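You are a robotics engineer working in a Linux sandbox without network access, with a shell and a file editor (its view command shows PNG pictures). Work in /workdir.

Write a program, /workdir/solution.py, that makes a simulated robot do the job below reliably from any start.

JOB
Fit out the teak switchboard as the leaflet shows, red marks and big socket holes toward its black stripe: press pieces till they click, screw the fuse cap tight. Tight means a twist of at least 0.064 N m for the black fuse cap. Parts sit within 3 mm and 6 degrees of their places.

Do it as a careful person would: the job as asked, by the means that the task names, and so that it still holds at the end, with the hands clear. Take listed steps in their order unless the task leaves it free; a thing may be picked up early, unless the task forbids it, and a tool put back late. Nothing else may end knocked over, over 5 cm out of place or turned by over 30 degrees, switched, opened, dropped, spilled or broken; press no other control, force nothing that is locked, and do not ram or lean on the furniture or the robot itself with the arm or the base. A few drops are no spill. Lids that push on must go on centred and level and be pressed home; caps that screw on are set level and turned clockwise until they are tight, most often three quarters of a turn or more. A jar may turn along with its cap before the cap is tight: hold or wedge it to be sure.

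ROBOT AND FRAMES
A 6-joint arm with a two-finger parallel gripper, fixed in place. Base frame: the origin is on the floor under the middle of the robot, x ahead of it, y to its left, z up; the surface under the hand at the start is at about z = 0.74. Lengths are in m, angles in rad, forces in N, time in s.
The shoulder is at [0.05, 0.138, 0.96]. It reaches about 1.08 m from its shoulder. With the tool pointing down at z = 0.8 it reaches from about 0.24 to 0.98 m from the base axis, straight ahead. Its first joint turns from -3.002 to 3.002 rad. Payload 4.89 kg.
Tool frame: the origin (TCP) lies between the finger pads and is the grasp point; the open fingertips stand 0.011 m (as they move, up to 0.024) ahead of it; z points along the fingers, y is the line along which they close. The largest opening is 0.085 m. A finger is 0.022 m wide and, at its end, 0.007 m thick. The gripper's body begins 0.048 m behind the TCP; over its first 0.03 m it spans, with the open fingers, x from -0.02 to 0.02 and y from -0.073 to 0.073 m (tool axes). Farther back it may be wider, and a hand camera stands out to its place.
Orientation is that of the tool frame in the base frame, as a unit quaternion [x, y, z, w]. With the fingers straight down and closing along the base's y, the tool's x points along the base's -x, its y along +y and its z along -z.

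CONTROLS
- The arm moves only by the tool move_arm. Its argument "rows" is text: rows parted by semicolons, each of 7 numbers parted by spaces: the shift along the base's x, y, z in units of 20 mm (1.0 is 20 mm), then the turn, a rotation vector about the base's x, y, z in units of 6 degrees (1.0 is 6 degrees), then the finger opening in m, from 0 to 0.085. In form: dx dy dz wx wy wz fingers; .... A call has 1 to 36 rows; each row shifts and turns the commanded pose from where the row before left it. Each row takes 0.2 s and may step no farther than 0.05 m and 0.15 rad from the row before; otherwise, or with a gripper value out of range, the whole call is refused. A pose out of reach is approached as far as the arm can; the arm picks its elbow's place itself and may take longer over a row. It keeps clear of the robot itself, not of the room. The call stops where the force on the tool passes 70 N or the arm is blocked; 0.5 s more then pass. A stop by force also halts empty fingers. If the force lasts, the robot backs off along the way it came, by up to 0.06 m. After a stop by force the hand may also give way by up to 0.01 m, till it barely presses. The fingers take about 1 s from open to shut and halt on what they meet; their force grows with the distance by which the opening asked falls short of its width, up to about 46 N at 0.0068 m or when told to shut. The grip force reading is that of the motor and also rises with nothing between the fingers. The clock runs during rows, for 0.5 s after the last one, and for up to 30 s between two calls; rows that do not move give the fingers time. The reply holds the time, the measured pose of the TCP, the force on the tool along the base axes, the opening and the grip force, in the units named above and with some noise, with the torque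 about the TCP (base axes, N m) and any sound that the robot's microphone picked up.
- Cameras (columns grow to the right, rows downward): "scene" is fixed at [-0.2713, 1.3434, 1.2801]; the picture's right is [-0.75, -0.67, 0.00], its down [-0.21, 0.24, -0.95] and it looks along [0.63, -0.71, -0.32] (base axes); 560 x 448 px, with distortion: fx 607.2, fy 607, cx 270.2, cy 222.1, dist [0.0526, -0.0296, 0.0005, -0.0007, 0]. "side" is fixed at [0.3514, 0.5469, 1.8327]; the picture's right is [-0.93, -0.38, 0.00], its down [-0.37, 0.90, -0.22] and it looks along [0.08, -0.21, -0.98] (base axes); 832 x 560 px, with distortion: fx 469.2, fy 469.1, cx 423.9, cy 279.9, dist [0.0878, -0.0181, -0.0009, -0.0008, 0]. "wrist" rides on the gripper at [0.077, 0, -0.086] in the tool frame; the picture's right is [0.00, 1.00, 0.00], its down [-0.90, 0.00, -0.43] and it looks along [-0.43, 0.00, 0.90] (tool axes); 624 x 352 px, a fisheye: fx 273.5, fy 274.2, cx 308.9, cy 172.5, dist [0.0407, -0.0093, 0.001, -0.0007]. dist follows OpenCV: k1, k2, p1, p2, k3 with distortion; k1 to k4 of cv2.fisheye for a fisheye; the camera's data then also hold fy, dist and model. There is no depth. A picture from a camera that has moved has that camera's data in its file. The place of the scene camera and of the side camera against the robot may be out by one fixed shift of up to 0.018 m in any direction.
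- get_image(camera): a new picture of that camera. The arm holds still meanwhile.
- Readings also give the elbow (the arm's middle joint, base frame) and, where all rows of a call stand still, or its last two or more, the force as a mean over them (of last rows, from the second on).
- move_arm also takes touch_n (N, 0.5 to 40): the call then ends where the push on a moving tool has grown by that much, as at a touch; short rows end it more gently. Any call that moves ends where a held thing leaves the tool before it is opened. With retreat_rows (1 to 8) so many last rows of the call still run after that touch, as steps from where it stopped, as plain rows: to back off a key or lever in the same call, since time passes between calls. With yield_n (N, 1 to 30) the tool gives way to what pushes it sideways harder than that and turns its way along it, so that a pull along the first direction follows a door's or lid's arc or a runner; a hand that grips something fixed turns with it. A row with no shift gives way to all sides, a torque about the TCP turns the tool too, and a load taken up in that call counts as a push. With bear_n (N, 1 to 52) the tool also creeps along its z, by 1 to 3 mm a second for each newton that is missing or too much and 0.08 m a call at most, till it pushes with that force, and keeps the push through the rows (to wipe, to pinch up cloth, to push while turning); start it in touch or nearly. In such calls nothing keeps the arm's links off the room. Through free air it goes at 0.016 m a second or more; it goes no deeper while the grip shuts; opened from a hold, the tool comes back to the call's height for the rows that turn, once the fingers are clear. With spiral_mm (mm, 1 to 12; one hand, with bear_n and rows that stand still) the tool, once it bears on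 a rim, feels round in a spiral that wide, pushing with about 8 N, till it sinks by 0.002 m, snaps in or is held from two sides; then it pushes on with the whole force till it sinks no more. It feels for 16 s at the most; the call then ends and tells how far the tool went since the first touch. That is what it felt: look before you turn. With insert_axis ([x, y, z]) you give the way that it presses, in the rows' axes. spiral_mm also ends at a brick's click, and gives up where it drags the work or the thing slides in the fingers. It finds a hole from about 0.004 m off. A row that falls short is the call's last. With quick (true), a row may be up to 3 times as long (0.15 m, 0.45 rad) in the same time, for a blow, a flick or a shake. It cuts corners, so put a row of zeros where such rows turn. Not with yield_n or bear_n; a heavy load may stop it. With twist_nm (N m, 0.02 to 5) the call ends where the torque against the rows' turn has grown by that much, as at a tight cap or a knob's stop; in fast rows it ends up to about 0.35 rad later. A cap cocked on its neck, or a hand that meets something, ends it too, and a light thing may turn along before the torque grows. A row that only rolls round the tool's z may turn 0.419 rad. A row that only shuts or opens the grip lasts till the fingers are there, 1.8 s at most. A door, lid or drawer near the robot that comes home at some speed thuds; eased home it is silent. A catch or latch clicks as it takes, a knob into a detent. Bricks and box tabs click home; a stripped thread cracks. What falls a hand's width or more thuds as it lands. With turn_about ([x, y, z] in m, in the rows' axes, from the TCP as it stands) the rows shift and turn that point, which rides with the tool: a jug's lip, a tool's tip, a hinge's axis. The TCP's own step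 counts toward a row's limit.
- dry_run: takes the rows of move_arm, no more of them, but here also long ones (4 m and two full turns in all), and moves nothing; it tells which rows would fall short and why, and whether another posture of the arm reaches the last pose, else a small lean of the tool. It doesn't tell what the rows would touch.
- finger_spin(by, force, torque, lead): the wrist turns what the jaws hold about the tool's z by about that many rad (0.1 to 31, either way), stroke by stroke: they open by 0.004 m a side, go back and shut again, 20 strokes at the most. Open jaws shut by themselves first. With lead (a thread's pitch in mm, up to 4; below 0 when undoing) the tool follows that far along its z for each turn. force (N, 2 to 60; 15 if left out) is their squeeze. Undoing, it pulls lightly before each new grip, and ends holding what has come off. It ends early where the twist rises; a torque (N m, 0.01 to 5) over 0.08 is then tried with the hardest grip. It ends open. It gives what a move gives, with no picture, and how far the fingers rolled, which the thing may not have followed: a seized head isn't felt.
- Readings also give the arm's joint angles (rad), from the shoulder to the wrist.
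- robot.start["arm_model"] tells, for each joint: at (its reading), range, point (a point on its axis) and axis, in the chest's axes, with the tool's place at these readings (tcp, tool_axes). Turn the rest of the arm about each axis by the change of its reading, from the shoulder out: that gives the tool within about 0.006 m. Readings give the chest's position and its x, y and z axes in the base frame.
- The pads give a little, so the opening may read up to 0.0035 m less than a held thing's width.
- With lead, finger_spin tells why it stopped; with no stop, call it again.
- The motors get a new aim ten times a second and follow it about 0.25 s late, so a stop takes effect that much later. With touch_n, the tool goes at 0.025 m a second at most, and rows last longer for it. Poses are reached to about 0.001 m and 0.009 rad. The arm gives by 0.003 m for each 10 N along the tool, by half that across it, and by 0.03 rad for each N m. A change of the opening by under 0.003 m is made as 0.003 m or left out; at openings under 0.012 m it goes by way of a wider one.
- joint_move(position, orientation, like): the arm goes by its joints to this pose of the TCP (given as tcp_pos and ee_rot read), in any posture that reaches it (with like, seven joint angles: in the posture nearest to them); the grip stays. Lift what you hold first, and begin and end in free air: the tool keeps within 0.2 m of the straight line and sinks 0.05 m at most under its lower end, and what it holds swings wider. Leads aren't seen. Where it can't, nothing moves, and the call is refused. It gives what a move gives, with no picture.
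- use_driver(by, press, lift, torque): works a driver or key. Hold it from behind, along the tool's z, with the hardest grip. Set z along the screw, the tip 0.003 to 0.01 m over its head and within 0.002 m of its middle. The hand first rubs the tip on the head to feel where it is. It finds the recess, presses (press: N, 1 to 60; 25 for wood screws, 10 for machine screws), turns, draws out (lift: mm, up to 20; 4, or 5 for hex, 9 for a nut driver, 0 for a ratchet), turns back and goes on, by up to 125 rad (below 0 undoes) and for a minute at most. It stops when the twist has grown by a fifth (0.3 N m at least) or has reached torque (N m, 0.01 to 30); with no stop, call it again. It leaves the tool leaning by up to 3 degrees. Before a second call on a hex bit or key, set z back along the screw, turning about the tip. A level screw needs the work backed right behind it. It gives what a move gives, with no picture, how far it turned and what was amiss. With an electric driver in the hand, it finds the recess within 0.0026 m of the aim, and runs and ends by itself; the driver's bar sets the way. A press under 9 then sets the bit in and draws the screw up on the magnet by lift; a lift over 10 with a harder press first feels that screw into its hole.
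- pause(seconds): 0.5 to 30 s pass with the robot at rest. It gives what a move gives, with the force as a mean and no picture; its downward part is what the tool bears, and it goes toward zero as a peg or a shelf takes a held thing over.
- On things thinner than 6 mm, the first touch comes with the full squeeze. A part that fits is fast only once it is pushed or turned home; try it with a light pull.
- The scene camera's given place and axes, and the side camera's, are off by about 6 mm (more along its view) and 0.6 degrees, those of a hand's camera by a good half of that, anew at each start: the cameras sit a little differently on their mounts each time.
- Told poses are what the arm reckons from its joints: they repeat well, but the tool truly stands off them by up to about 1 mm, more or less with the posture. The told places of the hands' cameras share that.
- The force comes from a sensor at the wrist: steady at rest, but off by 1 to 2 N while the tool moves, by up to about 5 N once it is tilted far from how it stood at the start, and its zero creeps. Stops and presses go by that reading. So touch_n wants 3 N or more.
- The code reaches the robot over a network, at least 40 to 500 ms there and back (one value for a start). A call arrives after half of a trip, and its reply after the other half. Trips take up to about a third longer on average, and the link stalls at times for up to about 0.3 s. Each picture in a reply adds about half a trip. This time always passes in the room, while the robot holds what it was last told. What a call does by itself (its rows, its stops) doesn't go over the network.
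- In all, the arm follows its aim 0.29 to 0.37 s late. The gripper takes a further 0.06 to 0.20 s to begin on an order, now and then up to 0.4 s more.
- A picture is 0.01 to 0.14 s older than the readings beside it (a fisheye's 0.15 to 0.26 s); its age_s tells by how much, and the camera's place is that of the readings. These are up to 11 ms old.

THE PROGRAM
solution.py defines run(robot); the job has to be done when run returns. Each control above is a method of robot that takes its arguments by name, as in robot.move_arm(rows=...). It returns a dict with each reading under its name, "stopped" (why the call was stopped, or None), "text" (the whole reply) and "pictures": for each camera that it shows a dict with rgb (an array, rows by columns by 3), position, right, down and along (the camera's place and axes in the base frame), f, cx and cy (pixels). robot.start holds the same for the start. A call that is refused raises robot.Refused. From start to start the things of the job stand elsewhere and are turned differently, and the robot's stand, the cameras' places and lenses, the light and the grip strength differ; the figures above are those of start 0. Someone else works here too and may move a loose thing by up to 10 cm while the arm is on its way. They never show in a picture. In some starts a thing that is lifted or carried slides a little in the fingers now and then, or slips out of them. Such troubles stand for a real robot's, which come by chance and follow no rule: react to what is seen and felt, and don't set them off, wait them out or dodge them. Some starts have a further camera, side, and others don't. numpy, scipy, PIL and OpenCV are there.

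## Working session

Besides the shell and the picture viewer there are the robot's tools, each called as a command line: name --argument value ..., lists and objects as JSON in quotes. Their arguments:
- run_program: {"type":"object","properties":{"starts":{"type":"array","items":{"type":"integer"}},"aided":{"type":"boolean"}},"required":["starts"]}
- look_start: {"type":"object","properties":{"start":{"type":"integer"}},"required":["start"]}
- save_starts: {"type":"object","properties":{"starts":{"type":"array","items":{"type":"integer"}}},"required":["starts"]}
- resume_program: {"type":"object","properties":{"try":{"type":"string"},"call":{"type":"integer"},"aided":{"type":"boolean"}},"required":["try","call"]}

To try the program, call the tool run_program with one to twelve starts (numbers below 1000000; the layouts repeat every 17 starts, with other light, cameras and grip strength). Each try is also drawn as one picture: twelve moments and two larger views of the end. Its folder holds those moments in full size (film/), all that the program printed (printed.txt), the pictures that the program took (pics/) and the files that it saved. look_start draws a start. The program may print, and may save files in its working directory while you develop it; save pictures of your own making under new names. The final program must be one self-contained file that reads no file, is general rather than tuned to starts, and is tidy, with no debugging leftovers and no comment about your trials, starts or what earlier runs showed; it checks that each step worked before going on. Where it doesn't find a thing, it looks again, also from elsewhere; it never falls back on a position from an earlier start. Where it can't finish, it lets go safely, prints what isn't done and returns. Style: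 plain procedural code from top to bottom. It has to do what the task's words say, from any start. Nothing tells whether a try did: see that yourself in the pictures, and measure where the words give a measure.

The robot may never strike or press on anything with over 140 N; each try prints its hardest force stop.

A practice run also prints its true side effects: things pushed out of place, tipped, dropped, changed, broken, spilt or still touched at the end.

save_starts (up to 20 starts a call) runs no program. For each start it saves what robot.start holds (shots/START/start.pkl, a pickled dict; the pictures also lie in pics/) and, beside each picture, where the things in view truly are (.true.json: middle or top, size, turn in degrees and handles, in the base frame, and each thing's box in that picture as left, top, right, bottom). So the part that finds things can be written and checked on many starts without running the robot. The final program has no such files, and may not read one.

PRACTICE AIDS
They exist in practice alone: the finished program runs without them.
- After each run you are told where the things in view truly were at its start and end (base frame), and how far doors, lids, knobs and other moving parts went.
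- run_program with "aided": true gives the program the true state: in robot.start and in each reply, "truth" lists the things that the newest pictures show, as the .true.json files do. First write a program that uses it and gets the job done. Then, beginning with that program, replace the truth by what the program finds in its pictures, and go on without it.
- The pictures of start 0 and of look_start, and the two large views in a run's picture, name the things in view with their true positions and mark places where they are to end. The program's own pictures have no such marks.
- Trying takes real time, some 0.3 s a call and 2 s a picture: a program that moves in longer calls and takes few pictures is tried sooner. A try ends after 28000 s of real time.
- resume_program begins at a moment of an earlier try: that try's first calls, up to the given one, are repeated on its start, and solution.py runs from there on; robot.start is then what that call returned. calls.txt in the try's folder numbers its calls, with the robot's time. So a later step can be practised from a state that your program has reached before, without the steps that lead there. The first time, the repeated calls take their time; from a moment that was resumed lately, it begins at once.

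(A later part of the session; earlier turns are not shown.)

View /workdir/tmp/end_024.png

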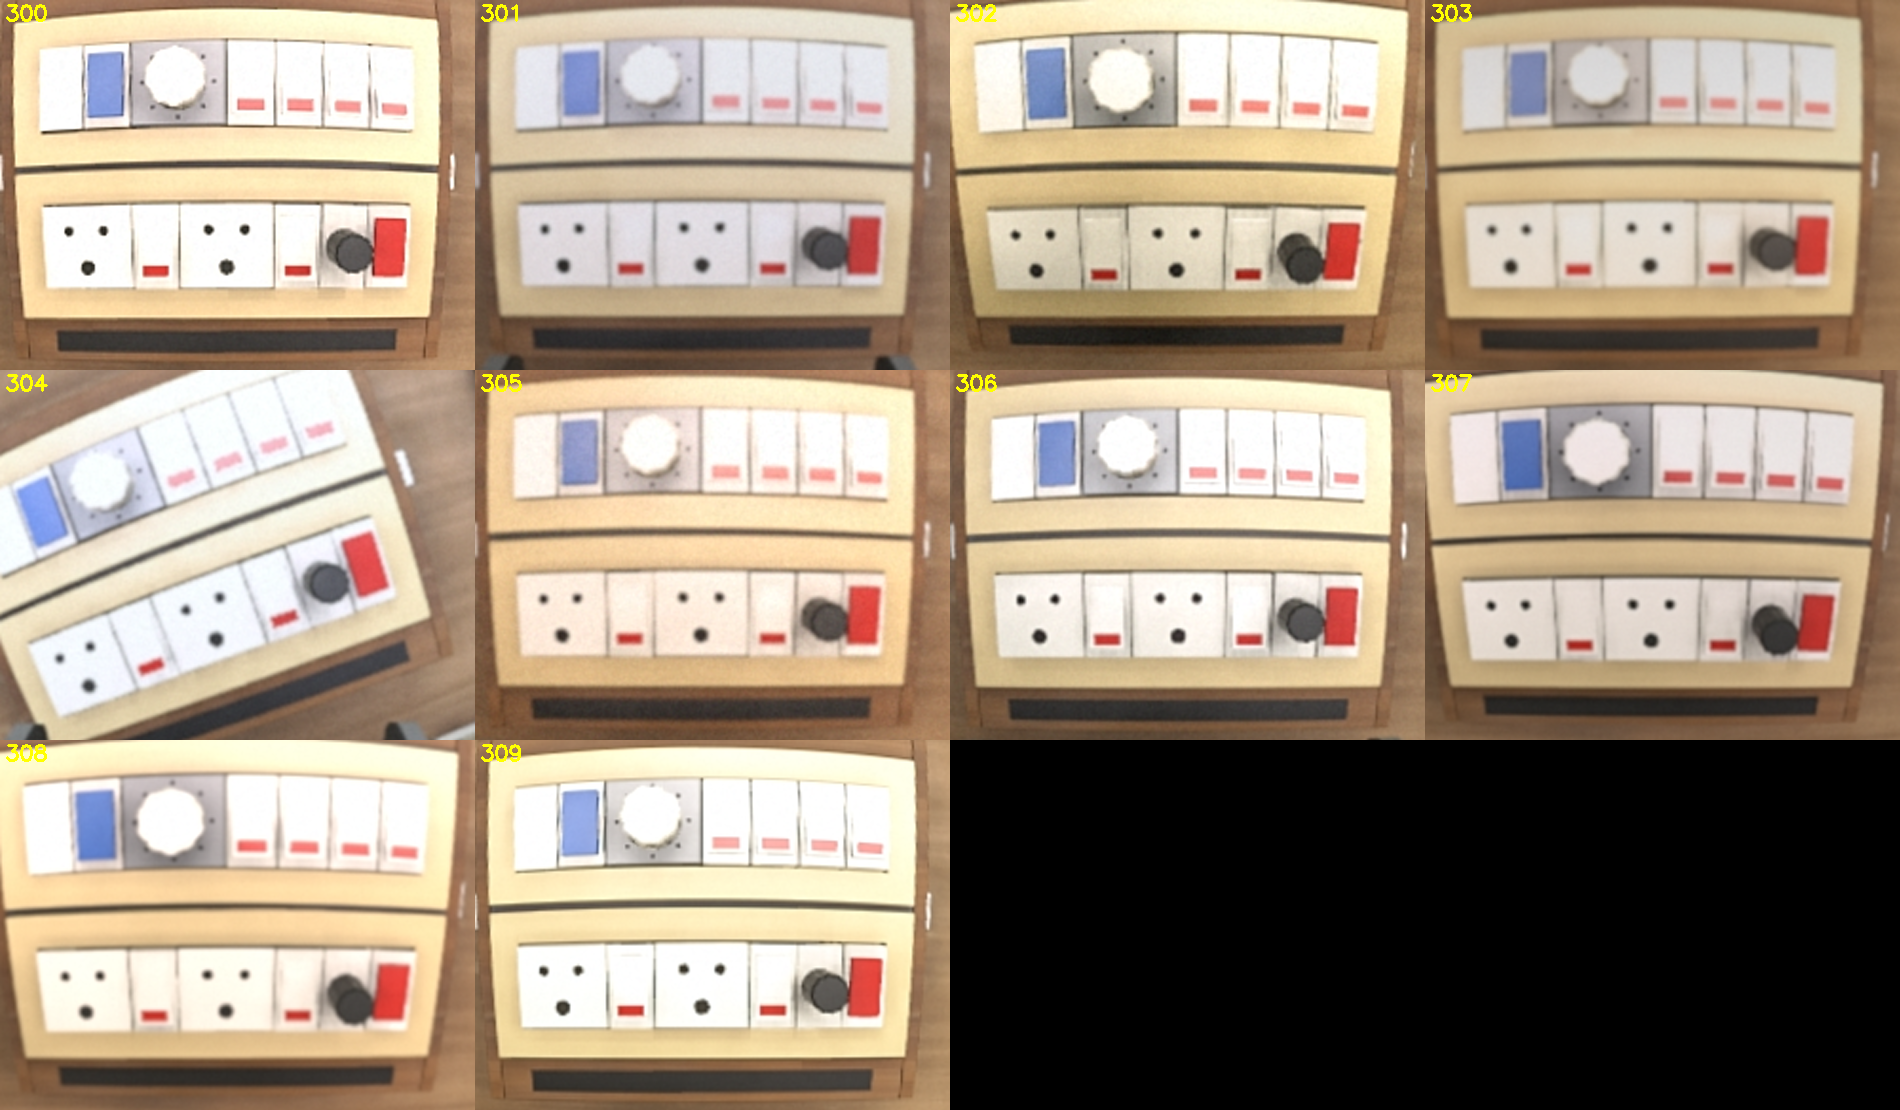

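```bash
cd /workdir && sed -n 1,520p solution.py
```

```text
"""Fit out the teak switchboard in the order of its leaflet.

Everything is found with the wrist camera, by fitting simple solid models to its
pictures. Poses are 4 x 4 matrices in the base frame; lengths are in metres and
angles in degrees unless a name or comment says otherwise.
"""
import functools
import itertools

import cv2
import numpy as np
from numpy.linalg import inv, norm
from scipy.optimize import least_squares
from scipy.spatial import ConvexHull
from scipy.spatial.transform import Rotation

MM = 0.001


# ---------------------------------------------------------------- geometry

def pose(at=(0, 0, 0), axes="Z", angles=0.0):
    matrix = np.eye(4)
    matrix[:3, 3] = at
    if np.any(angles):
        matrix[:3, :3] = Rotation.from_euler(axes, angles, degrees=True).as_matrix()
    return matrix


def shift(x=0.0, y=0.0, z=0.0):
    return pose((x, y, z))


def turn(axes, angles):
    return pose(axes=axes, angles=angles)


def raised(place, height):
    return shift(z=height) @ place


def twist(vector):
    """The pose for a shift followed by a rotation vector in radians."""
    matrix = pose(vector[:3])
    matrix[:3, :3] = Rotation.from_rotvec(vector[3:]).as_matrix()
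    return matrix


def apply(place, points):
    return np.asarray(points) @ place[:3, :3].T + place[:3, 3]


def rotation_between(start, end):
    return Rotation.from_matrix(end[:3, :3] @ start[:3, :3].T).as_rotvec(degrees=True)


def apart(first, second):
    return norm(first[:3, 3] - second[:3, 3])


def heading(vector):
    return np.degrees(np.arctan2(vector[1], vector[0]))


def tilt(place):
    return np.degrees(np.arccos(np.clip(place[2, 2], -1, 1)))


def box(colour, centre, size):
    """A solid, from measures in millimetres."""
    return {"colour": colour, "round": False,
            "centre": np.array(centre) * MM, "half": np.array(size) * MM / 2}


def cylinder(colour, centre, diameter, height):
    return {**box(colour, centre, (diameter, diameter, height)), "round": True}


def bounds(shape):
    """Centre and half size of the box round a list of solids."""
    low = np.min([solid["centre"] - solid["half"] for solid in shape], axis=0)
    high = np.max([solid["centre"] + solid["half"] for solid in shape], axis=0)
    return (low + high) / 2, (high - low) / 2


def cast(shape, place, eye, points):
    """For each solid, the share of the way from the eye to each point at which it is hit."""
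    rays = np.float32(np.tensordot(place[:3, :3], points - eye, (0, -1))) + np.float32(1e-9)
    eye = apply(inv(place), eye)
    hits = []
    for solid in shape:
        start, half = np.float32(eye - solid["centre"]), np.float32(solid["half"])
        near, far = np.float32(0), np.float32(np.inf)
        for axis in range(3):
            middle, extent = -start[axis] / rays[axis], np.abs(half[axis] / rays[axis])
            near, far = np.maximum(near, middle - extent), np.minimum(far, middle + extent)
        if solid["round"]:
            a, b = rays[0] ** 2 + rays[1] ** 2, rays[0] * start[0] + rays[1] * start[1]
            root = np.sqrt(np.maximum(b * b - a * (start[:2] @ start[:2] - half[0] ** 2), 0))
            near, far = np.maximum(near, (-b - root) / a), np.minimum(far, (root - b) / a)
        hits.append(np.where((far > near) & (near > 0), near, np.inf))
    return np.array(hits)


def distance_to(shape, place, points):
    """Signed distance from each point to the nearest solid of a shape."""
    local = apply(inv(place), points)
    nearest = np.full(local.shape[:-1], np.inf)
    for solid in shape:
        offset = np.abs(local - solid["centre"])
        if solid["round"]:
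            offset[..., 0], offset[..., 1] = np.hypot(offset[..., 0], offset[..., 1]), 0
        over = offset - solid["half"]
        outside = norm(np.maximum(over, 0), axis=-1)
        nearest = np.minimum(nearest, outside + np.minimum(over.max(-1), 0))
    return nearest


# ---------------------------------------------------------------- the kit

# The rows of the leaflet from left to right, with their distance from the board's middle.
# The board's x runs along the rows and its y points to the black stripe.
ROWS = {43: ("lamp", "holder", "rocker", "socket", "rocker", "socket"),
        -43: ("rocker", "rocker", "rocker", "rocker", "regulator", "bell", "blank")}
WIDE = ("socket", "regulator")
NARROW = ("rocker", "blank", "bell", "holder", "lamp")
ROUND = ("knob", "cap", "fuse")
UNREAD = ("narrow", "wide")  # modules whose face has not been seen yet
SMALL = UNREAD + ("knob", "cap")
LOOSE = WIDE + NARROW + SMALL + ("frame",)
BOARD_HEIGHT = 0.045
ROUGH_TABLE_HEIGHT = 0.74


def family_of(kind):
    return "narrow" if kind in NARROW else "wide" if kind in WIDE else kind


def list_wells():
    """Kind of module, x, y and pitch in millimetres for each well of the board."""
    wells = []
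    for y, kinds in ROWS.items():
        x = -100
        for kind in kinds:
            pitch = 50 if kind in WIDE else 25
            wells.append((kind, x + pitch / 2, y, pitch))
            x += pitch
    return wells


# A module's origin lies under its head; its y points to its red mark or its big hole.
NARROW_BODY = [box("light", (0, 0, 6), (24.2, 45, 12)), box("dark", (0, 0, -10), (19.8, 38, 20))]
WIDE_BODY = [box("pale", (0, 0, 6), (49.2, 45, 12)), box("dark", (0, 0, -10), (44.8, 38, 20))]
PLATE = [box("plate", (0, 0, -0.1), (237, 171, 0.1))] + [
    box("shade", (x, y, 0), (pitch - 3.8, 39.2, 0.1)) for _, x, y, pitch in list_wells()]
SHAPES = {
    "narrow": NARROW_BODY,
    "wide": WIDE_BODY,
    "blank": NARROW_BODY,
    "rocker": NARROW_BODY + [box("light", (0, 0, 13.5), (18.6, 33.6, 3)),
                             box("red", (0, 12, 15.2), (14, 6, 0.1))],
    "bell": NARROW_BODY + [box("blue", (0, 0, 13.7), (18.6, 33.6, 3.4))],
    "lamp": NARROW_BODY + [box("red", (0, 0, 13.5), (17.2, 31.2, 3))],
    "holder": NARROW_BODY + [cylinder("brass", (0, 0, 15.4), 12, 6.8)],
    "socket": WIDE_BODY,
    "regulator": WIDE_BODY + [cylinder("plate", (0, 0, 17.2), 6, 10.4)],
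    "knob": [cylinder("light", (0, 0, 8.35), 29.5, 16.7)],
    "cap": [cylinder("dark", (0, 0, 11.5), 19.7, 23)],
    "fuse": [cylinder("pale", (0, 0, 16), 6, 32)],
    "frame": [box("beige", (0, side * 32.15, 3.4), (233.8, 17.3, 6.8)) for side in (-1, 1)]
    + [box("beige", (side * 108.85, 0, 3.4), (16.1, 47, 6.8)) for side in (-1, 1)],
    "block": [box("pine", (0, 0, 6), (44, 44, 12))],
    "batten": [box("pine", (0, 0, 7), (220, 10, 14))],
    "board": [box("wood", (0, 7, -22.7), (254, 212, 45)), box("shade", (0, 100, 0), (200, 12, 0.1)),
              box("plate", (0, 0, -42), (306, 28, 6))] + PLATE,
    "leaflet": [box("paper", (0, 152, -54), (436, 316, 120))],
}

# How each family of parts can rest on the table, with the turns about the upright
# to look for; there are none where a rest has the same outline as another.
FULL_TURN, HALF_TURN = range(0, 360, 15), range(0, 180, 15)
MODULE_RESTS = [(shift(z=0.02), HALF_TURN), (pose((0, 0, 0.014), "Y", 180), HALF_TURN),
                (pose((0, 0, 0.0221), "X", 79.5), FULL_TURN)]
RESTS = {
    "narrow": [(pose((0, 0, 0.012), "Y", -83), FULL_TURN)] + MODULE_RESTS,
    "wide": MODULE_RESTS + [(pose((0, 0, 0.0244), "Y", -83), FULL_TURN)],
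    "knob": [(pose(), [0]), (pose((0, 0, 0.0147), "Y", -90), HALF_TURN),
             (pose((0, 0, 0.0167), "Y", 180), [])],
    "cap": [(pose(), [0]), (pose((0, 0, 0.0099), "Y", -90), HALF_TURN),
            (pose((0, 0, 0.023), "Y", 180), [])],
    "fuse": [(pose((0, 0, 0.003), "Y", -90), HALF_TURN)],
    "block": [(pose(), range(0, 90, 15))],
    "batten": [(pose(), range(0, 180, 3))],
    "frame": [(shift(z=0.014), range(0, 180, 4)), (pose((0, 0, 0.0085), "X", 12), range(0, 360, 4)),
              (pose(), range(0, 180, 4))],
}
# A frame that has fallen may also lie on the plate or the modules, or lean on the board.
FRAME_ON_BOARD = [(shift(z=height), range(0, 180, 4)) for height in (0.046, 0.06)] + [
    (pose((0, 0, height), axis, angle), range(0, 360, 4))
    for height, axis, angle in ((0.052, "X", 12), (0.03, "Y", 15), (0.028, "X", 40))]

# How each family of parts is fitted. Heights are over the seat: where the part meets the rim,
# where it is surely in, the highest at which to release it, and its own top. Then the turn
# after which it looks the same, the push while held (N) and the opening for pressing it.
MODULE_FIT = {"rim": 0.02, "in": 0.0165, "release": 0.01, "top": 0.012,
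              "turn": 180, "push": 24, "opening": 0.037}
FITS = {
    "narrow": MODULE_FIT,
    "wide": MODULE_FIT,
    "frame": {"rim": 0.012, "in": 0.0095, "release": 0.008, "top": 0.0068,
              "turn": 180, "push": 8, "opening": 0.058},
    "knob": {"rim": 0.0092, "in": 0.006, "release": 0.004, "top": 0.0167,
             "turn": 45, "push": 12, "opening": 0.014},
    "fuse": {"rim": 0.0188, "in": 0.012, "release": 0.01, "top": 0.032,
             "turn": 45, "push": 5, "opening": 0.0},
    "cap": {"rim": 0.019, "in": 0.004, "release": 0.002, "top": 0.023,
            "turn": 45, "push": 5, "opening": 0.0},
}
CAP_TORQUE = 0.12  # N m, safely over the 0.064 that counts as tight
CELL = 3 * MM  # of the maps of the table
APPROACH = 0.045  # the last, straight stretch of the way to a grasp
HOUSING_RADIUS = 0.065  # round the wrist's joints
ARM_STIFFNESS = 2400  # N/m, upright


# ---------------------------------------------------------------- the arm

# The robot, its last reply, the measured and the commanded tool pose, the commanded
# opening, what it holds or has lost, the poses it failed to reach, the arm's measures and
# the camera's mount.
bot = {}


def connect(robot):
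    start = robot.start
    model = start["arm_model"]
    points = np.array(model["point"]) + start["chest position"]
    across = np.array(model["axis"][1])
    picture = start["pictures"]["wrist"]
    bot.clear()
    bot.update(robot=robot, grip=0.085, heard="", held=None, lost=None, blocked=[], base=points[0],
               side=(points[6] - points[0]) @ across,
               span=sum(norm(np.cross(points[b] - points[a], across)) for a, b in ((1, 3), (3, 4))),
               wrist=abs((points[6] - points[5]) @ model["axis"][5]),
               hand=(np.array(model["tcp"]) - model["point"][5]) @ model["axis"][6])
    take_reply(start)
    bot["aim"] = bot["tool"].copy()
    bot["told mount"] = bot["mount"] = inv(bot["tool"]) @ told_camera(picture)


def take_reply(reply):
    tool = pose(reply["tcp_pos"])
    tool[:3, :3] = Rotation.from_quat(reply["ee_rot"]).as_matrix()
    bot.update(reply=reply, tool=tool, heard=bot["heard"] + str(reply.get("heard", "")))
    return reply


def fingertip(opening):
    """How far the fingertips stand ahead of the TCP."""
    return np.sqrt(0.0575 ** 2 - (opening / 2 - 0.0057) ** 2) - 0.0334


def hand_shape(opening):
    """The fingers, the gripper's body and the camera as solids in the tool frame."""
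    tip, half = fingertip(opening) / MM, opening / 2 / MM
    solids = []
    for side in (-1, 1):
        solids += [box("dark", (0, side * (half + 3.5), tip - 19), (22, 7, 38)),
                   box("dark", (0, side * (half + 10), tip - 24), (16, 6, 36)),
                   box("dark", (0, side * (half + 15), tip - 51), (40, 36, 28)),
                   box("dark", (0, side * (half * 0.2 + 38), -75), (42, half * 0.4 + 42, 48))]
    return solids + [box("dark", (0, 0, -73), (40, 60, 54)),
                     cylinder("dark", (0, 0, -170), 78, 140),
                     box("dark", (-42, 0, -100), (22, 34, 36)),
                     box("dark", (64, 0, -101), (54, 28, 30))]


def posture(tool):
    """For a tool pose: the arm's stretch (1 is straight), the sine of the wrist's bend,
    the last joint's angle, and points along the wrist's housings."""
    along = tool[:3, 2]
    wrist = tool[:3, 3] - bot["hand"] * along - bot["base"]
    swing = np.arctan2(wrist[1], wrist[0]) - np.arcsin(min(1, bot["side"] / norm(wrist[:2])))
    across = np.array([-np.sin(swing), np.cos(swing), 0])
    axis = np.cross(across, along)
    bend = norm(axis)
    axis /= bend
    knuckle = wrist + bot["wrist"] * axis
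    forearm = knuckle - bot["side"] * across
    roll = np.degrees(np.arctan2(-axis @ tool[:3, 1], axis @ tool[:3, 0]))
    housings = np.array([wrist, knuckle, (knuckle + forearm) / 2, forearm]) + bot["base"]
    return norm(forearm) / bot["span"], bend, roll, housings


def reachable(tool):
    stretch, bend, roll, housings = posture(tool)
    at_body = housings[-1, 0] < 0.08 and abs(housings[-1, 1]) < 0.37
    blocked = any(apart(tool, other) < 0.02 and np.sum(tool[:3, :3] * other[:3, :3]) > 2.9
                  for other in bot["blocked"])
    return 0.27 < stretch < 0.99 and bend > 0.4 and abs(roll) < 166 and not at_body and not blocked


def way_between(start, end, count):
    """Poses along a straight line that keep the last joint between its two end angles."""
    normal = np.cross(start[:3, 2], end[:3, 2])
    lean = normal / (norm(normal) + 1e-12) * np.arctan2(norm(normal), start[:3, 2] @ end[:3, 2])
    rolls = posture(start)[2], posture(end)[2]
    way = []
    for share in np.linspace(0, 1, count + 1)[1:]:
        tool = twist([0, 0, 0, *(share * lean)]) @ start
        tool[:3, 3] = start[:3, 3] + share * (end[:3, 3] - start[:3, 3])
        way.append(tool @ turn("Z", np.interp(share, (0, 1), rolls) - posture(tool)[2]))
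    return way


def send(way, rest=1, **options):
    """Command a list of poses and some rows at rest; keep track of the commanded pose."""
    start, rows = bot["aim"].copy(), []
    for tool in way:
        step = np.round((tool[:3, 3] - bot["aim"][:3, 3]) / 0.02, 2)
        spin = np.round(rotation_between(bot["aim"], tool) / 6, 2)
        bot["aim"][:3, 3] += step * 0.02
        bot["aim"][:3, :3] = (twist([0, 0, 0, *np.radians(spin * 6)]) @ bot["aim"])[:3, :3]
        rows.append([*step, *spin, bot["grip"]])
    rows += [[0] * 6 + [bot["grip"]]] * rest
    for first in range(0, len(rows), 36):
        text = ";".join(" ".join(f"{value:.4f}" for value in row) for row in rows[first:first + 36])
        stopped = take_reply(bot["robot"].move_arm(rows=text, **options))["stopped"]
        if stopped and "touch_n" in options:
            line = bot["aim"][:3, 3] - start[:3, 3]
            share = (bot["tool"][:3, 3] - start[:3, 3]) @ line / (line @ line + 1e-12)
            bot["aim"][:3, 3] = start[:3, 3] + share * line
        elif stopped:
            bot["aim"] = bot["tool"].copy()
        check_hold()
        if stopped:
            return stopped
    return None


def check_hold():
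    """Notice if the held part has slipped out, and note where that happened."""
    held, reply = bot["held"], bot["reply"]
    if held and ("left the tool" in str(reply["stopped"]) or reply["width"] < bot["grip"] + 3 * MM):
        bot.update(held=None, lost={"kind": held["kind"], "pose": bot["tool"] @ inv(held["grasp"])})
        raise RuntimeError(f"the {held['kind']} slipped out of the fingers")


def slide(goal, step=0.035, rest=1, **options):
    """Go straight toward a pose; returns why the move was stopped, or None."""
    coarse = [bot["aim"]] + way_between(bot["aim"], goal, 6)
    swing = 6 * max(norm(rotation_between(a, b)) for a, b in zip(coarse, coarse[1:]))
    count = int(max(apart(bot["aim"], goal) / step, swing / 7.2)) + 1
    return send(way_between(bot["aim"], goal, count), rest, **options)


def trim_aim():
    """With the hand in free air, bring the tracked command in line with the measured pose."""
    offset = bot["tool"][:3, 3] - bot["aim"][:3, 3]
    spin = rotation_between(bot["aim"], bot["tool"])
    astray = norm(offset) > 1.6 * MM or norm(spin) > 0.8
    gain = 1.0 if astray else 0.2
    position = bot["aim"][:3, 3] + gain * offset
    bot["aim"] = twist([0, 0, 0, *np.radians(gain * spin)]) @ bot["aim"]
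    bot["aim"][:3, 3] = position
    return astray


def move(goal):
    """Go straight to a pose through free air, gently with a load. Failing that, go back."""
    start = bot["aim"].copy()
    for _ in range(3):
        stopped = slide(goal, 0.02 if bot["held"] else 0.035)
        if not trim_aim() and not stopped:
            return
        if stopped and "left the tool" not in stopped:
            break
    bot["blocked"] += [tool for tool in (bot["tool"], goal) if apart(tool, start) > 0.03]
    slide(start)
    trim_aim()
    raise RuntimeError(stopped or "the arm does not reach its aim")


def set_grip(opening):
    bot["grip"] = float(np.clip(opening, 0, 0.085))
    send([], rest=4)


def bear_down(force, rows=8, **options):
    """Push straight down with a force."""
    send([], rest=rows, bear_n=force, insert_axis=[0, 0, -1], **options)
    bot["aim"][2, 3] = bot["tool"][2, 3] - bot["reply"]["ft_force"][2] / ARM_STIFFNESS


def height_over(tool):
    return bot["tool"][2, 3] - tool[2, 3]


def push_down(goal, force):
    """Push down step by step until a pose's height or a force is reached, or something clicks."""
    clicks = bot["heard"].count("snap")
    for _ in range(10):
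        missing = force - norm(bot["reply"]["ft_force"])
        step = min(height_over(goal), 0.7 * missing / ARM_STIFFNESS, 5 * MM)
        if step < 0.8 * MM or bot["heard"].count("snap") > clicks:
            return
        if slide(raised(bot["aim"], -step), step=2 * MM, rest=2):
            return


def back_off(way):
    """Leave a contact along a straight way, and take up the commanded pose afresh."""
    goal = shift(*way) @ bot["aim"]
    for _ in range(3):
        if not slide(goal, step=0.015, rest=2):
            break
    if trim_aim():
        move(goal)


# ---------------------------------------------------------------- pictures

# What is known of the bench: the board's pose, the table's frame and the things on it.
# A thing is a dict of its kind and its pose.
bench = {}


def told_camera(picture):
    camera = pose(picture["position"])
    camera[:3, :3] = np.transpose([picture["right"], picture["down"], picture["along"]])
    return camera


def take_view():
    reply = bot["robot"].get_image(camera="wrist")
    picture = reply["pictures"]["wrist"]
    bot["heard"] += str(reply.get("heard", ""))
    tool = told_camera(picture) @ inv(bot["told mount"])
    tool[:3, 3] = bot["tool"][:3, 3]
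    return make_view(picture, tool, bot["reply"]["width"])


def make_view(picture, tool, opening):
    """A picture with the hand's pose and with each pixel's colour relative to the table's
    wood: its warmth (0 is grey, 1 is wood), its yellowness and its log brightness."""
    rgb = np.asarray(picture["rgb"], np.float32)
    red, green, blue = cv2.split(np.log(cv2.GaussianBlur(rgb, (0, 0), 0.7) + 4))
    wood = (red - green > 0.11) & (green - blue > 0.1) & (green > 3.7)
    warm, yellow = red - blue, 2 * green - red - blue
    usual = [np.median(layer[wood]) if wood.sum() > 2000 else default
             for layer, default in ((warm, 0.48), (yellow, 0.04), (green, 4.8))]
    weight = wood.astype(np.float32)
    light = cv2.blur(weight * (green - usual[2]), (121, 121)) / (cv2.blur(weight, (121, 121)) + 0.1)
    tones = cv2.merge([warm / usual[0], yellow - usual[1], green - usual[2] - light])
    return {"lens": picture, "tool": tool, "opening": opening, "tones": tones,
            "sharp": 255 * (rgb / 255) ** 1.4}


def eye_of(view):
    return (view["tool"] @ bot["mount"])[:3, 3]


def project(view, points):
    lens = view["lens"]
    x, y, z = np.moveaxis(apply(inv(view["tool"] @ bot["mount"]), points), -1, 0)
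    radius = np.hypot(x, y) + 1e-12
    angle = np.arctan2(radius, z)
    scale = angle * np.polyval([*lens["dist"][::-1], 1], angle ** 2) / radius
    return np.stack([lens["cx"] + lens["f"] * x * scale, lens["cy"] + lens["fy"] * y * scale], -1)


def sample(image, pixels, method=cv2.INTER_LINEAR):
    grid = pixels.astype(np.float32).reshape(len(pixels), -1, 2)
    return cv2.remap(image, grid, None, method).reshape(*pixels.shape[:-1], 3)


def in_sight(view, points, things=()):
    """Which points lie in the picture, hidden neither by the hand nor by the given things."""
    height, width = view["tones"].shape[:2]
    offset = np.abs(project(view, points) - (width / 2, height / 2))
    seen = (offset[..., 1] < height / 2 - 4) & (norm(offset, axis=-1) < width / 2 - 15)
    fingers = [{**solid, "half": solid["half"] + (1.5 * MM, 0.5 * MM, 0.5 * MM)}
               for solid in hand_shape(view["opening"])[:-3]]
    screens = [(fingers, view["tool"])] + [(hull(thing), thing["pose"]) for thing in things]
    for shape, place in screens:
        seen &= cast(shape, place, eye_of(view), points).min(0) > 0.995
    return seen


def hull(thing):
    """The solids that make a thing's bulk."""
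    return [solid for solid in SHAPES[thing["kind"]] if solid["half"].min() > 0.2 * MM]


def likeness(colour, tones):
    """From -1 to 1, how much pixels look like a colour of the models."""
    warm, yellow, bright = np.moveaxis(tones, -1, 0)
    grey = (0.9 - np.abs(warm + 0.28)) / 0.25
    red = np.minimum((-0.22 - yellow) / 0.15, (warm - 0.6) / 0.3)
    # Plastic in the shade is lit by the table, and so grows warmer as it darkens.
    plastic = (0.7 - 0.4 * np.clip(bright, -0.45, 0) - warm) / 0.25
    lightness = bright + 1.4 * np.clip(warm, 0, 0.8)
    tests = {"light": (np.maximum(plastic, np.minimum(red, 0.3)), (lightness - 0.1) / 0.6),
             "pale": (plastic, 0.7 + lightness / 0.9),
             "dark": (np.maximum(plastic, (-0.65 - bright) / 0.3), (0.55 - lightness) / 0.5),
             "plate": (grey, (bright + 0.55) / 0.25, (0.65 - bright) / 0.2),
             "paper": (grey, (bright + 0.5) / 0.4),
             "shade": ((-0.25 - bright) / 0.2,),
             "wood": (-grey, (0.3 - bright) / 0.12),
             "beige": ((bright + 4 * yellow - 0.45) / 0.15, (yellow - 0.01) / 0.05, (warm - 0.2) / 0.2),
             "pine": ((yellow - 0.05) / 0.06, (warm - 0.3) / 0.2),
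             "red": (red,),
             "blue": ((-0.45 - warm) / 0.4,),
             "brass": ((warm - 1.0) / 0.5, (yellow - 0.1) / 0.15)}[colour]
    return np.clip(np.min(tests, axis=0), -1, 1).astype(np.float32)


def level_grid(centre, cells, pitch):
    steps = np.arange(-cells, cells + 1) * pitch
    x, y = np.meshgrid(steps, steps, indexing="ij")
```

```bash
cd /workdir && sed -n 521,1080p solution.py
```

```text
    return np.stack([x, y, 0 * x], -1) + centre


def match(views, shape, guesses, reach, pitch, things=()):
    """Slide a shape's silhouette over the pictures, level and by up to reach, from each of
    some guessed poses. Returns the matching area, its share of the silhouette and the pose."""
    centre, half = bounds(shape)
    cells, extra = int(1.25 * norm(half) / pitch) + 2, int(reach / pitch) + 1
    grid = level_grid(np.mean([apply(guess, centre) for guess in guesses], axis=0), cells + extra, pitch)
    colours = np.array([solid["colour"] for solid in shape])
    scores, sizes = np.zeros((len(guesses), 2 * extra + 1, 2 * extra + 1)), np.ones(len(guesses))
    for view in views:
        tones, seen = sample(view["tones"], project(view, grid)), in_sight(view, grid, things)
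        layers = {colour: likeness(colour, tones) * seen for colour in sorted(set(colours))}
        for number, guess in enumerate(guesses):
            hits = cast(shape, guess, eye_of(view), grid[extra:-extra, extra:-extra])
            covered, painted = np.isfinite(hits.min(0)), colours[hits.argmin(0)]
            sizes[number] += covered.sum()
            for colour, layer in layers.items():
                template = np.float32(covered & (painted == colour))
                scores[number] += cv2.matchTemplate(layer, template, cv2.TM_CCORR)
    number, i, j = np.unravel_index(scores.argmax(), scores.shape)
    return (scores.max() * pitch ** 2 / len(views), scores.max() / sizes[number],
            shift((i - extra) * pitch, (j - extra) * pitch) @ guesses[number])


def outline(shape, place, eye):
    """Points and directions along those edges of a shape that it does not hide itself."""
    points, directions = [], []
    local_eye = apply(inv(place), eye)
    for solid in shape:
        centre, half = solid["centre"], solid["half"]
        if solid["round"]:
            angles = np.linspace(0, 2 * np.pi, 12 + int(half[0] / MM * 1.5), endpoint=False)
            spokes = np.stack([np.cos(angles), np.sin(angles), 0 * angles], -1)
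            toward = local_eye - centre
            spread = np.degrees(np.arccos(min(1, half[0] / norm(toward[:2]))))
            lines = [(2, apply(turn("Z", heading(toward) + side * spread), (half[0], 0, 0)))
                     for side in (-1, 1)]
            for side in (-1, 1):
                points.append(centre + half[0] * spokes + (0, 0, side * half[2]))
                directions.append(np.cross((0, 0, 1), spokes))
        else:
            lines = [(axis, np.roll((0, a, b), axis) * half)
                     for axis in range(3) for a in (-1, 1) for b in (-1, 1)]
        for axis, middle in lines:
            if half[axis] > 2 * MM and (half[2] > 0.2 * MM or middle[2] > 0):
                steps = np.linspace(-1, 1, int(2.4 * np.sqrt(half[axis] / MM))) * (half[axis] - 2 * MM)
                points.append(centre + middle + np.outer(steps, np.eye(3)[axis]))
                directions.append(np.tile(np.eye(3)[axis], (len(steps), 1)))
    points = apply(place, np.vstack(points))
    shown = cast(shape, place, eye, points).min(0) > 0.998
    return points[shown], (np.vstack(directions) @ place[:3, :3].T)[shown]


def find_edges(view, shape, place, reach, things=()):
    """Look for each visible model edge within reach pixels. Returns the model's points, how
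    their pixels move across the edge as they shift, and the misfits (nan where none is found)."""
    points, directions = outline(shape, place, eye_of(view))
    seen = in_sight(view, points, things)
    points, directions = points[seen], directions[seen]
    if not len(points):
        return points, points, np.zeros(0)
    pixels = project(view, points)
    motion = np.stack([project(view, points + 1e-5 * axis) - pixels for axis in np.eye(3)], -1) / 1e-5
    along = np.einsum("nij,nj->ni", motion, directions)
    along /= norm(along, axis=1, keepdims=True) + 1e-9
    across = along[:, ::-1] * (1, -1)
    steps = np.arange(-reach - 1, reach + 1.1, 0.5)
    line = pixels[:, None] + steps[:, None] * across[:, None]
    profile = np.mean([sample(view["sharp"], line + side * along[:, None], cv2.INTER_CUBIC)
                       for side in (-1.2, 0, 1.2)], axis=0)
    slope = norm(profile[:, 2:] - profile[:, :-2], axis=-1)
    before, peak, after = slope[:, :-2], slope[:, 1:-1], slope[:, 2:]
    offsets = steps[2:-2] + 0.25 * (before - after) / np.minimum(before - 2 * peak + after, -1e-6)
    merit = ((peak >= before) & (peak > after) & (peak > 7)) * np.sqrt(peak)
    merit = merit * np.exp(-0.5 * (steps[2:-2] / reach) ** 2)
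    misfit = np.where(merit.max(1) > 0, offsets[np.arange(len(points)), merit.argmax(1)], np.nan)
    return points, np.einsum("ni,nij->nj", across, motion), misfit


def refine(views, shape, guess, play, axes=np.eye(4), reaches=(4, 3, 2, 1.5), things=()):
    """Fit a shape's edges to the pictures. play is how far the guess may be out along and
    about the given axes, in mm and degrees. Returns the pose and the share of edges found."""
    frame = axes.copy()
    frame[:3, 3] = apply(guess, bounds(shape)[0])
    stiffness = np.diag(1 / np.r_[np.multiply(play[:3], MM), np.radians(play[3:])] ** 2)
    change, place, support = np.zeros(6), guess, 0.0
    for reach in reaches:
        found = [find_edges(view, shape, place, reach, things) for view in views]
        points, pull, misfit = (np.concatenate(part) for part in zip(*found))
        good = np.isfinite(misfit)
        if good.sum() < 8:
            return guess, 0.0
        pull = pull[good] @ frame[:3, :3]
        slopes = np.hstack([pull, np.cross(apply(inv(frame), points[good]) - change[:3], pull)])
        step = np.zeros(6)
        for _ in range(6):
            weighted = slopes.T / (1 + ((misfit[good] - slopes @ step) / (0.35 * reach)) ** 2)
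            step = np.linalg.solve(weighted @ slopes + stiffness,
                                   weighted @ misfit[good] - stiffness @ change)
        change += step
        place = frame @ twist(change) @ inv(frame) @ guess
        support = np.sum(np.abs(misfit[good] - slopes @ step) < 0.8) / len(misfit)
    return place, support


def viewpoint(target, distance, bearing, slant):
    """The tool pose from which the camera looks at a point, slanting toward a bearing."""
    camera = pose(target, "ZYZ", (bearing, 180 - slant, 90)) @ shift(z=-distance)
    return camera @ inv(bot["mount"])


# ---------------------------------------------------------------- keeping clear

def skin(shape, pitch=6 * MM):
    """Points spread over the faces of a shape."""
    points = []
    for solid in shape:
        step = max(pitch, solid["half"].min() / 2)
        ticks = [np.linspace(-1, 1, int(2 * half / step) + 2) for half in solid["half"]]
        cube = np.stack(np.meshgrid(*ticks), -1).reshape(-1, 3)
        cube = cube[np.abs(cube).max(1) == 1]
        if solid["round"]:
            cube[:, :2] /= np.maximum(norm(cube[:, :2], axis=1, keepdims=True), 1)
        points.append(solid["centre"] + cube * solid["half"])
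    return np.vstack(points)


@functools.lru_cache(maxsize=None)
def hand_skin(opening):
    return skin(hand_shape(opening))


@functools.lru_cache(maxsize=None)
def extent(kind):
    return bounds(SHAPES[kind])


def things_like(*kinds):
    return [thing for thing in bench["things"] if thing["kind"] in kinds]


def fixtures():
    return things_like("board", "leaflet")


def all_but(*things):
    return [other for other in bench["things"] if not any(other is thing for thing in things)]


def middle(thing):
    return apply(thing["pose"], extent(thing["kind"])[0])


def gap_to(things, points, enough=0.02):
    """The least distance from the points to the things, up to what is enough."""
    gap, low, high = enough, points.min(0), points.max(0)
    for thing in things:
        centre = middle(thing)
        half = np.abs(thing["pose"][:3, :3]) @ extent(thing["kind"])[1] + max(gap, 0)
        if (centre + half > low).all() and (centre - half < high).all():
            near = points[points[:, 2] < centre[2] + half[2]]
            near = near[(np.abs(near - centre) < half).all(1)]
            if len(near):
                gap = min(gap, distance_to(hull(thing), thing["pose"], near).min())
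    return gap


def clearance(tool, opening, things, load=np.zeros((0, 3))):
    """How far hand, wrist and load stay from the table and the things; below 0 out of reach."""
    if not reachable(tool):
        return -1.0
    points, housings = apply(tool, np.vstack([hand_skin(opening), load])), posture(tool)[3]
    # The table is better known than the things on it, so the hand may come a little nearer to it.
    floor = bench["table"][2, 3] - 0.8 * MM
    height = min(points[:, 2].min(), housings[:, 2].min() - HOUSING_RADIUS) - floor
    if height < 0:
        return height
    return min(height, gap_to(things, points), gap_to(things, housings, 0.1) - HOUSING_RADIUS)


def held_skin():
    held = bot["held"]
    return apply(inv(held["grasp"]), skin(hull(held))) if held else np.zeros((0, 3))


def route_is_clear(route):
    """Whether the legs of a route keep at least about as clear as its two ends do."""
    load, opening = held_skin(), round(max(bot["grip"], bot["reply"]["width"]), 3)
    ends = [clearance(tool, opening, bench["things"], load) for tool in (route[0], route[-1])]
    needs = np.full(len(route) - 1, 0.015)
    needs[0] = min(needs[0], ends[0] - 2 * MM, abs(ends[0]) / 2)
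    needs[-1] = min(needs[-1], ends[1] / 2)
    for start, end, need in zip(route, route[1:], needs):
        count = int(apart(start, end) / 0.02 + abs(posture(start)[2] - posture(end)[2]) / 12) + 1
        if any(clearance(tool, opening, bench["things"], load) < need
               for tool in way_between(start, end, count)):
            return False
    return True


def travel(goal):
    """Go up, across and down to a pose, clear of all that is known to be there.
    A load is carried no higher than it has to be."""
    start, table = bot["aim"].copy(), bench["table"]
    if apart(start, goal) < 0.06 and route_is_clear([start, goal]):
        move(goal)
        return
    outward = (start + goal)[:3, 3] / 2 * (1, 1, 0)
    levels = [(height, height) for height in (0.13, 0.16, 0.22, 0.34)]
    levels += [(0.14, 0.09), (0.09, 0.14), (0.16, 0), (0, 0.16)]
    if bot["held"]:
        levels = [(0, start[2, 3] - table[2, 3]), (0, 0.13), (0.1, 0.13)] + levels
    for detour in (None, apply(table, (0, -0.1, 0)), 0.6 * outward / norm(outward)):
        for heights in table[2, 3] + np.array(levels):
            first, last = (raised(tool, max(0, height - tool[2, 3]))
                           for tool, height in zip((start, goal), heights))
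            route = [start, first, last, goal]
            if detour is not None:
                route.insert(2, way_between(first, last, 2)[0])
                route[2][:2, 3] = detour[:2]
            if route_is_clear(route):
                for before, tool in zip(route, route[1:]):
                    if not np.allclose(before, tool):
                        move(tool)
                return
    bot["blocked"].append(goal)
    raise RuntimeError("there is no clear way for the arm")


def hidden(point, eye):
    return any(cast(hull(thing), thing["pose"], eye, point[None]).min() < 0.98 for thing in fixtures())


def look_at(point, distance, bearing, slant):
    """Take a picture of a point from as near the wished direction as is safe."""
    options = itertools.product(range(-160, 181, 20), (0, -10, 10, -20, 20, 30), (1, 1.25, 1.5, 2))
    for swing, lean, farther in sorted(options, key=lambda o: abs(o[0]) + 2.5 * abs(o[1]) + 120 * o[2]):
        tool = viewpoint(point, distance * farther, bearing + swing, slant + lean)
        if (tool[2, 3] > bench["table"][2, 3] + 0.075 and reachable(raised(tool, 0.05))
                and clearance(tool, 0.085, bench["things"]) > 0.018
                and not hidden(point, (tool @ bot["mount"])[:3, 3])):
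            bot["grip"] = 0.085
            travel(tool)
            return take_view()
    raise RuntimeError("the camera cannot get a view")


# ---------------------------------------------------------------- finding things

def find_board():
    """Look round from high up until the board shows; returns its rough pose."""
    ahead = heading(bot["tool"][:3, 3])
    move(raised(bot["aim"], max(0, ROUGH_TABLE_HEIGHT + 0.36 - bot["aim"][2, 3])))
    for bearing in ahead + np.array([0, 30, -30, -60, 60, 90, -90]):
        spot = apply(turn("Z", bearing), (0.7, 0, ROUGH_TABLE_HEIGHT + BOARD_HEIGHT))
        move(viewpoint(spot, 0.48, bearing, 28))
        view = take_view()
        guesses = [pose(spot, "Z", angle) for angle in range(0, 360, 6)]
        _, share, place = match([view], SHAPES["board"], guesses, 0.4, 4 * MM)
        if share > 0.4:
            move(viewpoint(place[:3, 3], 0.33, heading(place[:3, 3]), 22))
            view = take_view()
            guesses = [place @ turn("Z", flip + angle) for flip in (0, 180) for angle in range(-9, 10)]
            _, share, place = match([view], SHAPES["board"], guesses, 0.04, 2 * MM)
            if share > 0.5:
                return place
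    raise RuntimeError("the switchboard is nowhere to be seen")


def calibrate(rough):
    """See the board from several sides, to learn both its pose and the camera's true mount."""
    sights = []
    for x, side, slant, distance in ((0, 0, 8, 0.24), (0, 85, 25, 0.2), (0, 125, 10, 0.2),
                                     (-0.11, 0, 25, 0.2), (0, 0, 42, 0.2), (0.11, 0, 25, 0.2),
                                     (0, -85, 25, 0.2), (0, -115, 10, 0.2)):
        tool = viewpoint(apply(rough, (x, 0, 0)), distance, heading(rough[:3, 3]) - 10 + side, slant)
        if not reachable(tool):
            continue
        move(tool)
        view = take_view()
        place = match([view], SHAPES["board"], [rough], 0.014, MM)[2]
        place, support = refine([view], PLATE, place, (5, 5, 5, 1, 1, 2), reaches=(3, 3, 2, 2, 1.5))
        if support > 0.6:
            points = find_edges(view, PLATE, place, 1.5)[0]
            sights.append((view, apply(inv(place), points), project(view, points)))
    if len(sights) < 3:
        raise RuntimeError("the switchboard's wells cannot be made out")

    def misfit(change):
        bot["mount"] = bot["told mount"] @ twist(change[:6])
        bench["board"] = rough @ twist([*change[6:9], 0, 0, change[9]])
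        return np.concatenate([(project(view, apply(bench["board"], points)) - pixels).ravel()
                               for view, points, pixels in sights])

    misfit(least_squares(misfit, np.zeros(10), x_scale=MM, loss="soft_l1").x)
    bench["table"] = raised(bench["board"], -BOARD_HEIGHT)
    bench["things"] = [{"kind": "board", "pose": bench["board"]}]


def feel_board():
    """Touch the middle of the plate with shut fingers, to learn the bench's exact height."""
    tool = bench["board"] @ pose((0, 0, fingertip(0)), "ZY", (90, 180))
    bot["grip"] = 0.0
    travel(raised(tool, 0.03))
    move(raised(tool, 0.005))
    bear_down(8)
    error = bot["tool"][2, 3] - tool[2, 3]
    back_off((0, 0, 0.05))
    for place in (bench["board"], bench["table"]):
        place[2, 3] += error


def things_near(point):
    """The things near enough to hide part of what lies at a point."""
    return [thing for thing in bench["things"]
            if norm(middle(thing) - point) < 0.1 + norm(bounds(hull(thing))[1])]


def others(thing):
    return [other for other in things_near(middle(thing)) if other is not thing]


def on_table(x, y, angle=0.0):
    return bench["table"] @ pose((x, y, 0), "Z", angle)


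def work_area(height):
    """A level grid over the table round the board."""
    x, y = np.meshgrid(np.arange(-0.5, 0.68, CELL), np.arange(-0.3, 0.34, CELL), indexing="ij")
    return apply(bench["table"], np.stack([x, y, 0 * x + height], -1))


def find_table_top(views):
    """Note the edges of the wooden top, as far as the work area reaches."""
    grid = work_area(0)
    wood = np.max([likeness("wood", sample(view["tones"], project(view, grid))) * in_sight(view, grid)
                   for view in views], axis=0)
    bench["edges"] = ConvexHull(grid[cv2.blur(wood, (7, 7)) > 0.8][:, :2]).equations


def margin_on_table(points):
    return 3 * CELL - np.max(points[..., :2] @ bench["edges"][:, :2].T + bench["edges"][:, 2], axis=-1)


def colour_map(views, colours, height, centre, radius):
    """For a level grid, how far the views agree that something unknown of these colours is
    there, within a radius of a centre."""
    grid, layers = work_area(height), []
    near = norm((grid - centre)[..., :2], axis=-1) < radius
    for view in views:
        rays = grid - eye_of(view)
        ground = grid - rays * height / rays[..., 2:]
        seen = near & in_sight(view, ground, bench["things"])
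        seen &= (margin_on_table(ground) > 0) & (norm(rays, axis=-1) < 0.55)
        tones = sample(view["tones"], project(view, grid))
        layers.append(np.max([likeness(colour, tones) for colour in colours], axis=0) * seen)
    return grid, np.sum(layers, axis=0) / np.maximum(np.count_nonzero(layers, axis=0), 1)


def best_views(views, point, radius, count):
    """The views that show most of a patch of the table, and from nearest."""
    patch = level_grid(point, 3, radius / 3)
    return sorted(views, key=lambda view: norm(eye_of(view) - point)
                  - 2 * in_sight(view, patch, fixtures()).mean())[:count]


def find_leaflet():
    """Find the leaflet that leans behind the board, so as to keep clear of it."""
    foot = [box("wood", (0, -6, -1), (480, 44, 1)), box("paper", (0, 8, 0), (424, 16, 0.1))]
    sheet = [box("paper", (0, 152, 0), (424, 304, 0.1))]
    guesses = [on_table(0.05, 0.22, angle) for angle in range(-20, 21, 2)]
    views = [look_at(apply(bench["table"], (x, 0.25, 0.05)), 0.4, heading(bench["table"][:3, 1]), 35)
             for x in (0.2, 0.03, -0.14)]
    _, share, place = match(views, foot, guesses, 0.2, 3 * MM, fixtures())
    if share > 0.3:
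        leaning = place @ turn("X", 59)
        place = refine(views, sheet, leaning, (10, 10, 1, 2, 0.1, 2), place, (8, 6, 4, 3, 2))[0]
        bench["things"].append({"kind": "leaflet", "pose": place})


def recognise(views, point, families, reach, things):
    """The part, other than the given things, that best explains the pictures round a point; or None."""
    ground, results = (*point[:2], bench["table"][2, 3]), []
    near_board = apart(pose(ground), bench["table"]) < 0.24
    for family in families:
        shape = SHAPES[family]
        centre, half = bounds(shape)
        pitch = (2.5 if norm(half) > 0.1 else 1.3) * MM
        for rest, angles in RESTS[family] + (FRAME_ON_BOARD if family == "frame" and near_board else []):
            centred = shift(*-apply(rest, centre)[:2]) @ rest
            guesses = [pose(ground, "Z", angle) @ centred for angle in angles]
            if guesses:
                results.append((*match(views, shape, guesses, reach, pitch, things), family, pitch))
    best, top = None, 0.0
    for _, share, place, family, pitch in sorted(results, key=lambda result: -result[0])[:4]:
        if share < 0.25:
            continue
        shape = SHAPES[family]
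        pivot = pose(apply(place, bounds(shape)[0]))
        angles = np.linspace(-1, 1, 5) * (2 if pitch > 2 * MM else 7)
        guesses = [pivot @ turn("Z", angle) @ inv(pivot) @ place for angle in angles]
        area, share, place = match(views, shape, guesses, 3 * pitch, pitch / 1.5, things)
        if family == "frame":
            place = refine(views, shape, place, (5, 5, 5, 5, 5, 3),
                           reaches=(7, 6, 5, 4), things=things)[0]
        place, support = refine(views, shape, place, (3, 3, 0.5, 1.5, 1.5, 5), things=things)
        known = any(family_of(thing["kind"]) == family and apart(place, thing["pose"]) < 5 * MM
                    for thing in things)
        on_its_side = family in ("knob", "cap") and tilt(place) > 45
        sure = share > 0.35 and support > (0.68 if on_its_side else 0.55)
        if sure and not known and area * support ** 2 > top:
            best, top = {"kind": family, "pose": place, "support": support}, area * support ** 2
    return best


def find_parts(views, centre, radius):
    """Add the small parts that show within a radius and are not yet known."""
    grid, evidence = colour_map(views, ["pale", "dark"], 0.016, centre, radius)
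    evidence = cv2.blur(evidence, (5, 5))
    while evidence.max() > 0.5:
        point = grid[np.unravel_index(evidence.argmax(), evidence.shape)]
        evidence[norm(grid - point, axis=-1) < 0.018] = 0
        part = recognise(best_views(views, point, 0.04, 2), point, SMALL, 0.025, things_near(point))
        if part:
            bench["things"].append(part)
            evidence[distance_to(hull(part), part["pose"], grid) < 0.012] = 0


def find_kind(views, kind, count, centre, radius):
    """Add things of one kind that show within a radius, until so many are known."""
    height = apply(RESTS[kind][0][0], extent(kind)[0])[2]
    size = norm(extent(kind)[1]) + 5 * MM
    grid, evidence = colour_map(views, [SHAPES[kind][0]["colour"]], height, centre, radius)
    evidence = cv2.blur(np.maximum(evidence, 0), (int(size / CELL),) * 2)
    for _ in range(6):
        if len(things_like(kind)) >= count:
            return
        point = grid[np.unravel_index(evidence.argmax(), evidence.shape)]
        thing = recognise(best_views(views, point, size, 2), point, [kind], size, bench["things"])
        if thing:
            bench["things"].append(thing)
            evidence[distance_to(hull(thing), thing["pose"], grid) < 0.03] = 0
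        else:
            evidence[norm(grid - point, axis=-1) < 0.6 * size] = 0


def refresh(views, centre, radius):
    """Bring the list of loose things round a point up to date."""
    for thing in things_like(*LOOSE):
        points = apply(thing["pose"], skin(hull(thing)))
        clear = [view for view in views if in_sight(view, points, others(thing)).mean() > 0.75]
        if clear and not thing.get("seated") and norm(middle(thing) - centre) < radius:
            if match(clear, SHAPES[thing["kind"]], [thing["pose"]], 3 * MM, 1.5 * MM)[1] < 0.25:
                bench["things"] = all_but(thing)
    find_parts(views, centre, radius)


def look_over(x, y):
    """A wide view of a spot of the table, kept in front of the leaflet."""
    table = bench["table"]
    return look_at(apply(table, (x, min(y, 0.18), 0.05)), 0.27, heading(table[:3, 1]), 15)


def survey():
    """Look over the whole work area, each time from a little elsewhere, and note all that lies there."""
    bench["surveys"] = bench.get("surveys", 0) + 1
    offset = 0.03 * (bench["surveys"] % 3 - 1)
    spots = [(-0.12, -0.11), (-0.35, -0.11), (-0.33, 0), (-0.3, 0.12), (-0.1, 0.14), (0.12, 0.14),
             (0.32, 0.13), (0.5, 0.1), (0.5, -0.11), (0.32, -0.11), (0.12, -0.11)]
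    views = [look_over(x + offset, y) for x, y in spots]
    find_table_top(views)
    everywhere = bench["table"][:3, 3], 1.0
    find_kind(views, "frame", 2, *everywhere)
    find_kind(views, "block", 1, *everywhere)
    if not things_like("fuse"):
        bench["things"] += [{"kind": "fuse", "pose": block["pose"]} for block in things_like("block")]
    refresh(views, *everywhere)


def patch_tones(view, place, spots):
    """The mean tones round some spots of a part, given in millimetres; None if one is hidden."""
    points = apply(place, [level_grid(np.multiply(spot, MM), 1, 0.8 * MM) for spot in spots])
    sight = eye_of(view) - place[:3, 3]
    if sight @ place[:3, 2] < 0.4 * norm(sight) or not in_sight(view, points, fixtures()).all():
        return None
    return sample(view["tones"], project(view, points)).mean((1, 2))


def read_face(view, part):
    """Tell a module's kind from its face, and turn its y to its red mark or big hole."""
    if not in_sight(view, apply(part["pose"], level_grid((0, 0, 0.015), 1, 0.008)), others(part)).all():
        return
    place = part["pose"]
    if part["kind"] == "narrow":
        spots = [(0, 0, 15), (0, 12, 15.2), (0, -12, 15.2), (0, 3.5, 17), (0, -3.5, 17)]
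        tones = patch_tones(view, place, spots)
        if tones is None:
            return
        red = likeness("red", tones) > 0
        if likeness("blue", tones)[:3].min() > 0:
            part["kind"] = "bell"
        elif red[:3].all():
            part["kind"] = "lamp"
        elif red[1] != red[2]:
            part.update(kind="rocker", pose=place @ turn("Z", 180 * red[2]))
        elif likeness("brass", tones)[3:].max() > 0:
            part["kind"] = "holder"
        elif np.ptp(tones, axis=0).max() < 0.3 and abs(tones[:, 0].mean()) < 0.9:
            part["kind"] = "blank"
    elif part["kind"] == "wide":
        spots = [(0, 11.4, 12), (9.5, -9, 12), (-9.5, -9, 12), (11, 11, 12), (-11, 11, 12), (0, -11, 12)]
        turned = [patch_tones(view, place @ turn("Z", 90 * quarter), spots) for quarter in range(4)]
        if any(tones is None for tones in turned):
            return
        depths = [tones[3:, 2].mean() - tones[:3, 2].max() for tones in turned]
        if max(depths) > 0.6:
            part.update(kind="socket", pose=place @ turn("Z", 90 * np.argmax(depths)))
        elif max(depths) < 0.2:
            part["kind"] = "regulator"


def read_bore(views, part):
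    """Turn the z of a knob or cap to its closed end; the other end shows a dark bore."""
    centre, half = extent(part["kind"])
    spots = [apply(turn("Z", angle), 2 * centre + (share * half[0], 0, 0)) / MM
             for share in (0, 0.35, 0.8) for angle in range(0, 360, 90)]
    ends = [part["pose"], part["pose"] @ pose(2 * centre, "Y", 180)]
    for view, end in itertools.product(views, (0, 1)):
        tones = patch_tones(view, ends[end], spots)
        if tones is not None:
            bored = np.median(tones[8:, 2]) - tones[:8, 2].min() > 0.4
            part["pose"] = ends[1 - end if bored else end]
            return


def study(views, part):
    """Fit a part afresh to close pictures; returns it as now known, or None if it is gone."""
    point, family = middle(part), family_of(part["kind"])
    families = ["frame"] if family == "frame" else SMALL
    bench["things"] = all_but(part)
    things = things_near(point)
    found = dict(part) if family == "fuse" else recognise(views, point, families, 0.015, things)
    if not found:
        return None
    if found["kind"] == "wide":
        fits = [refine(views, WIDE_BODY, found["pose"] @ turn("Z", angle), (3, 3, 1, 1.5, 1.5, 5),
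                       things=things) for angle in (0, 90)]
        found["pose"] = max(fits, key=lambda fit: fit[1])[0]
    for view in views:
        read_face(view, found)
    found["pose"], found["support"] = refine(views, SHAPES[found["kind"]], found["pose"],
                                             (2, 2, 0.5, 1.5, 1.5, 3), things=things)
    if found["support"] < 0.5:
        return None
    if found["kind"] in ("knob", "cap"):
        read_bore(views, found)
    bench["things"].append(found)
    return found
```

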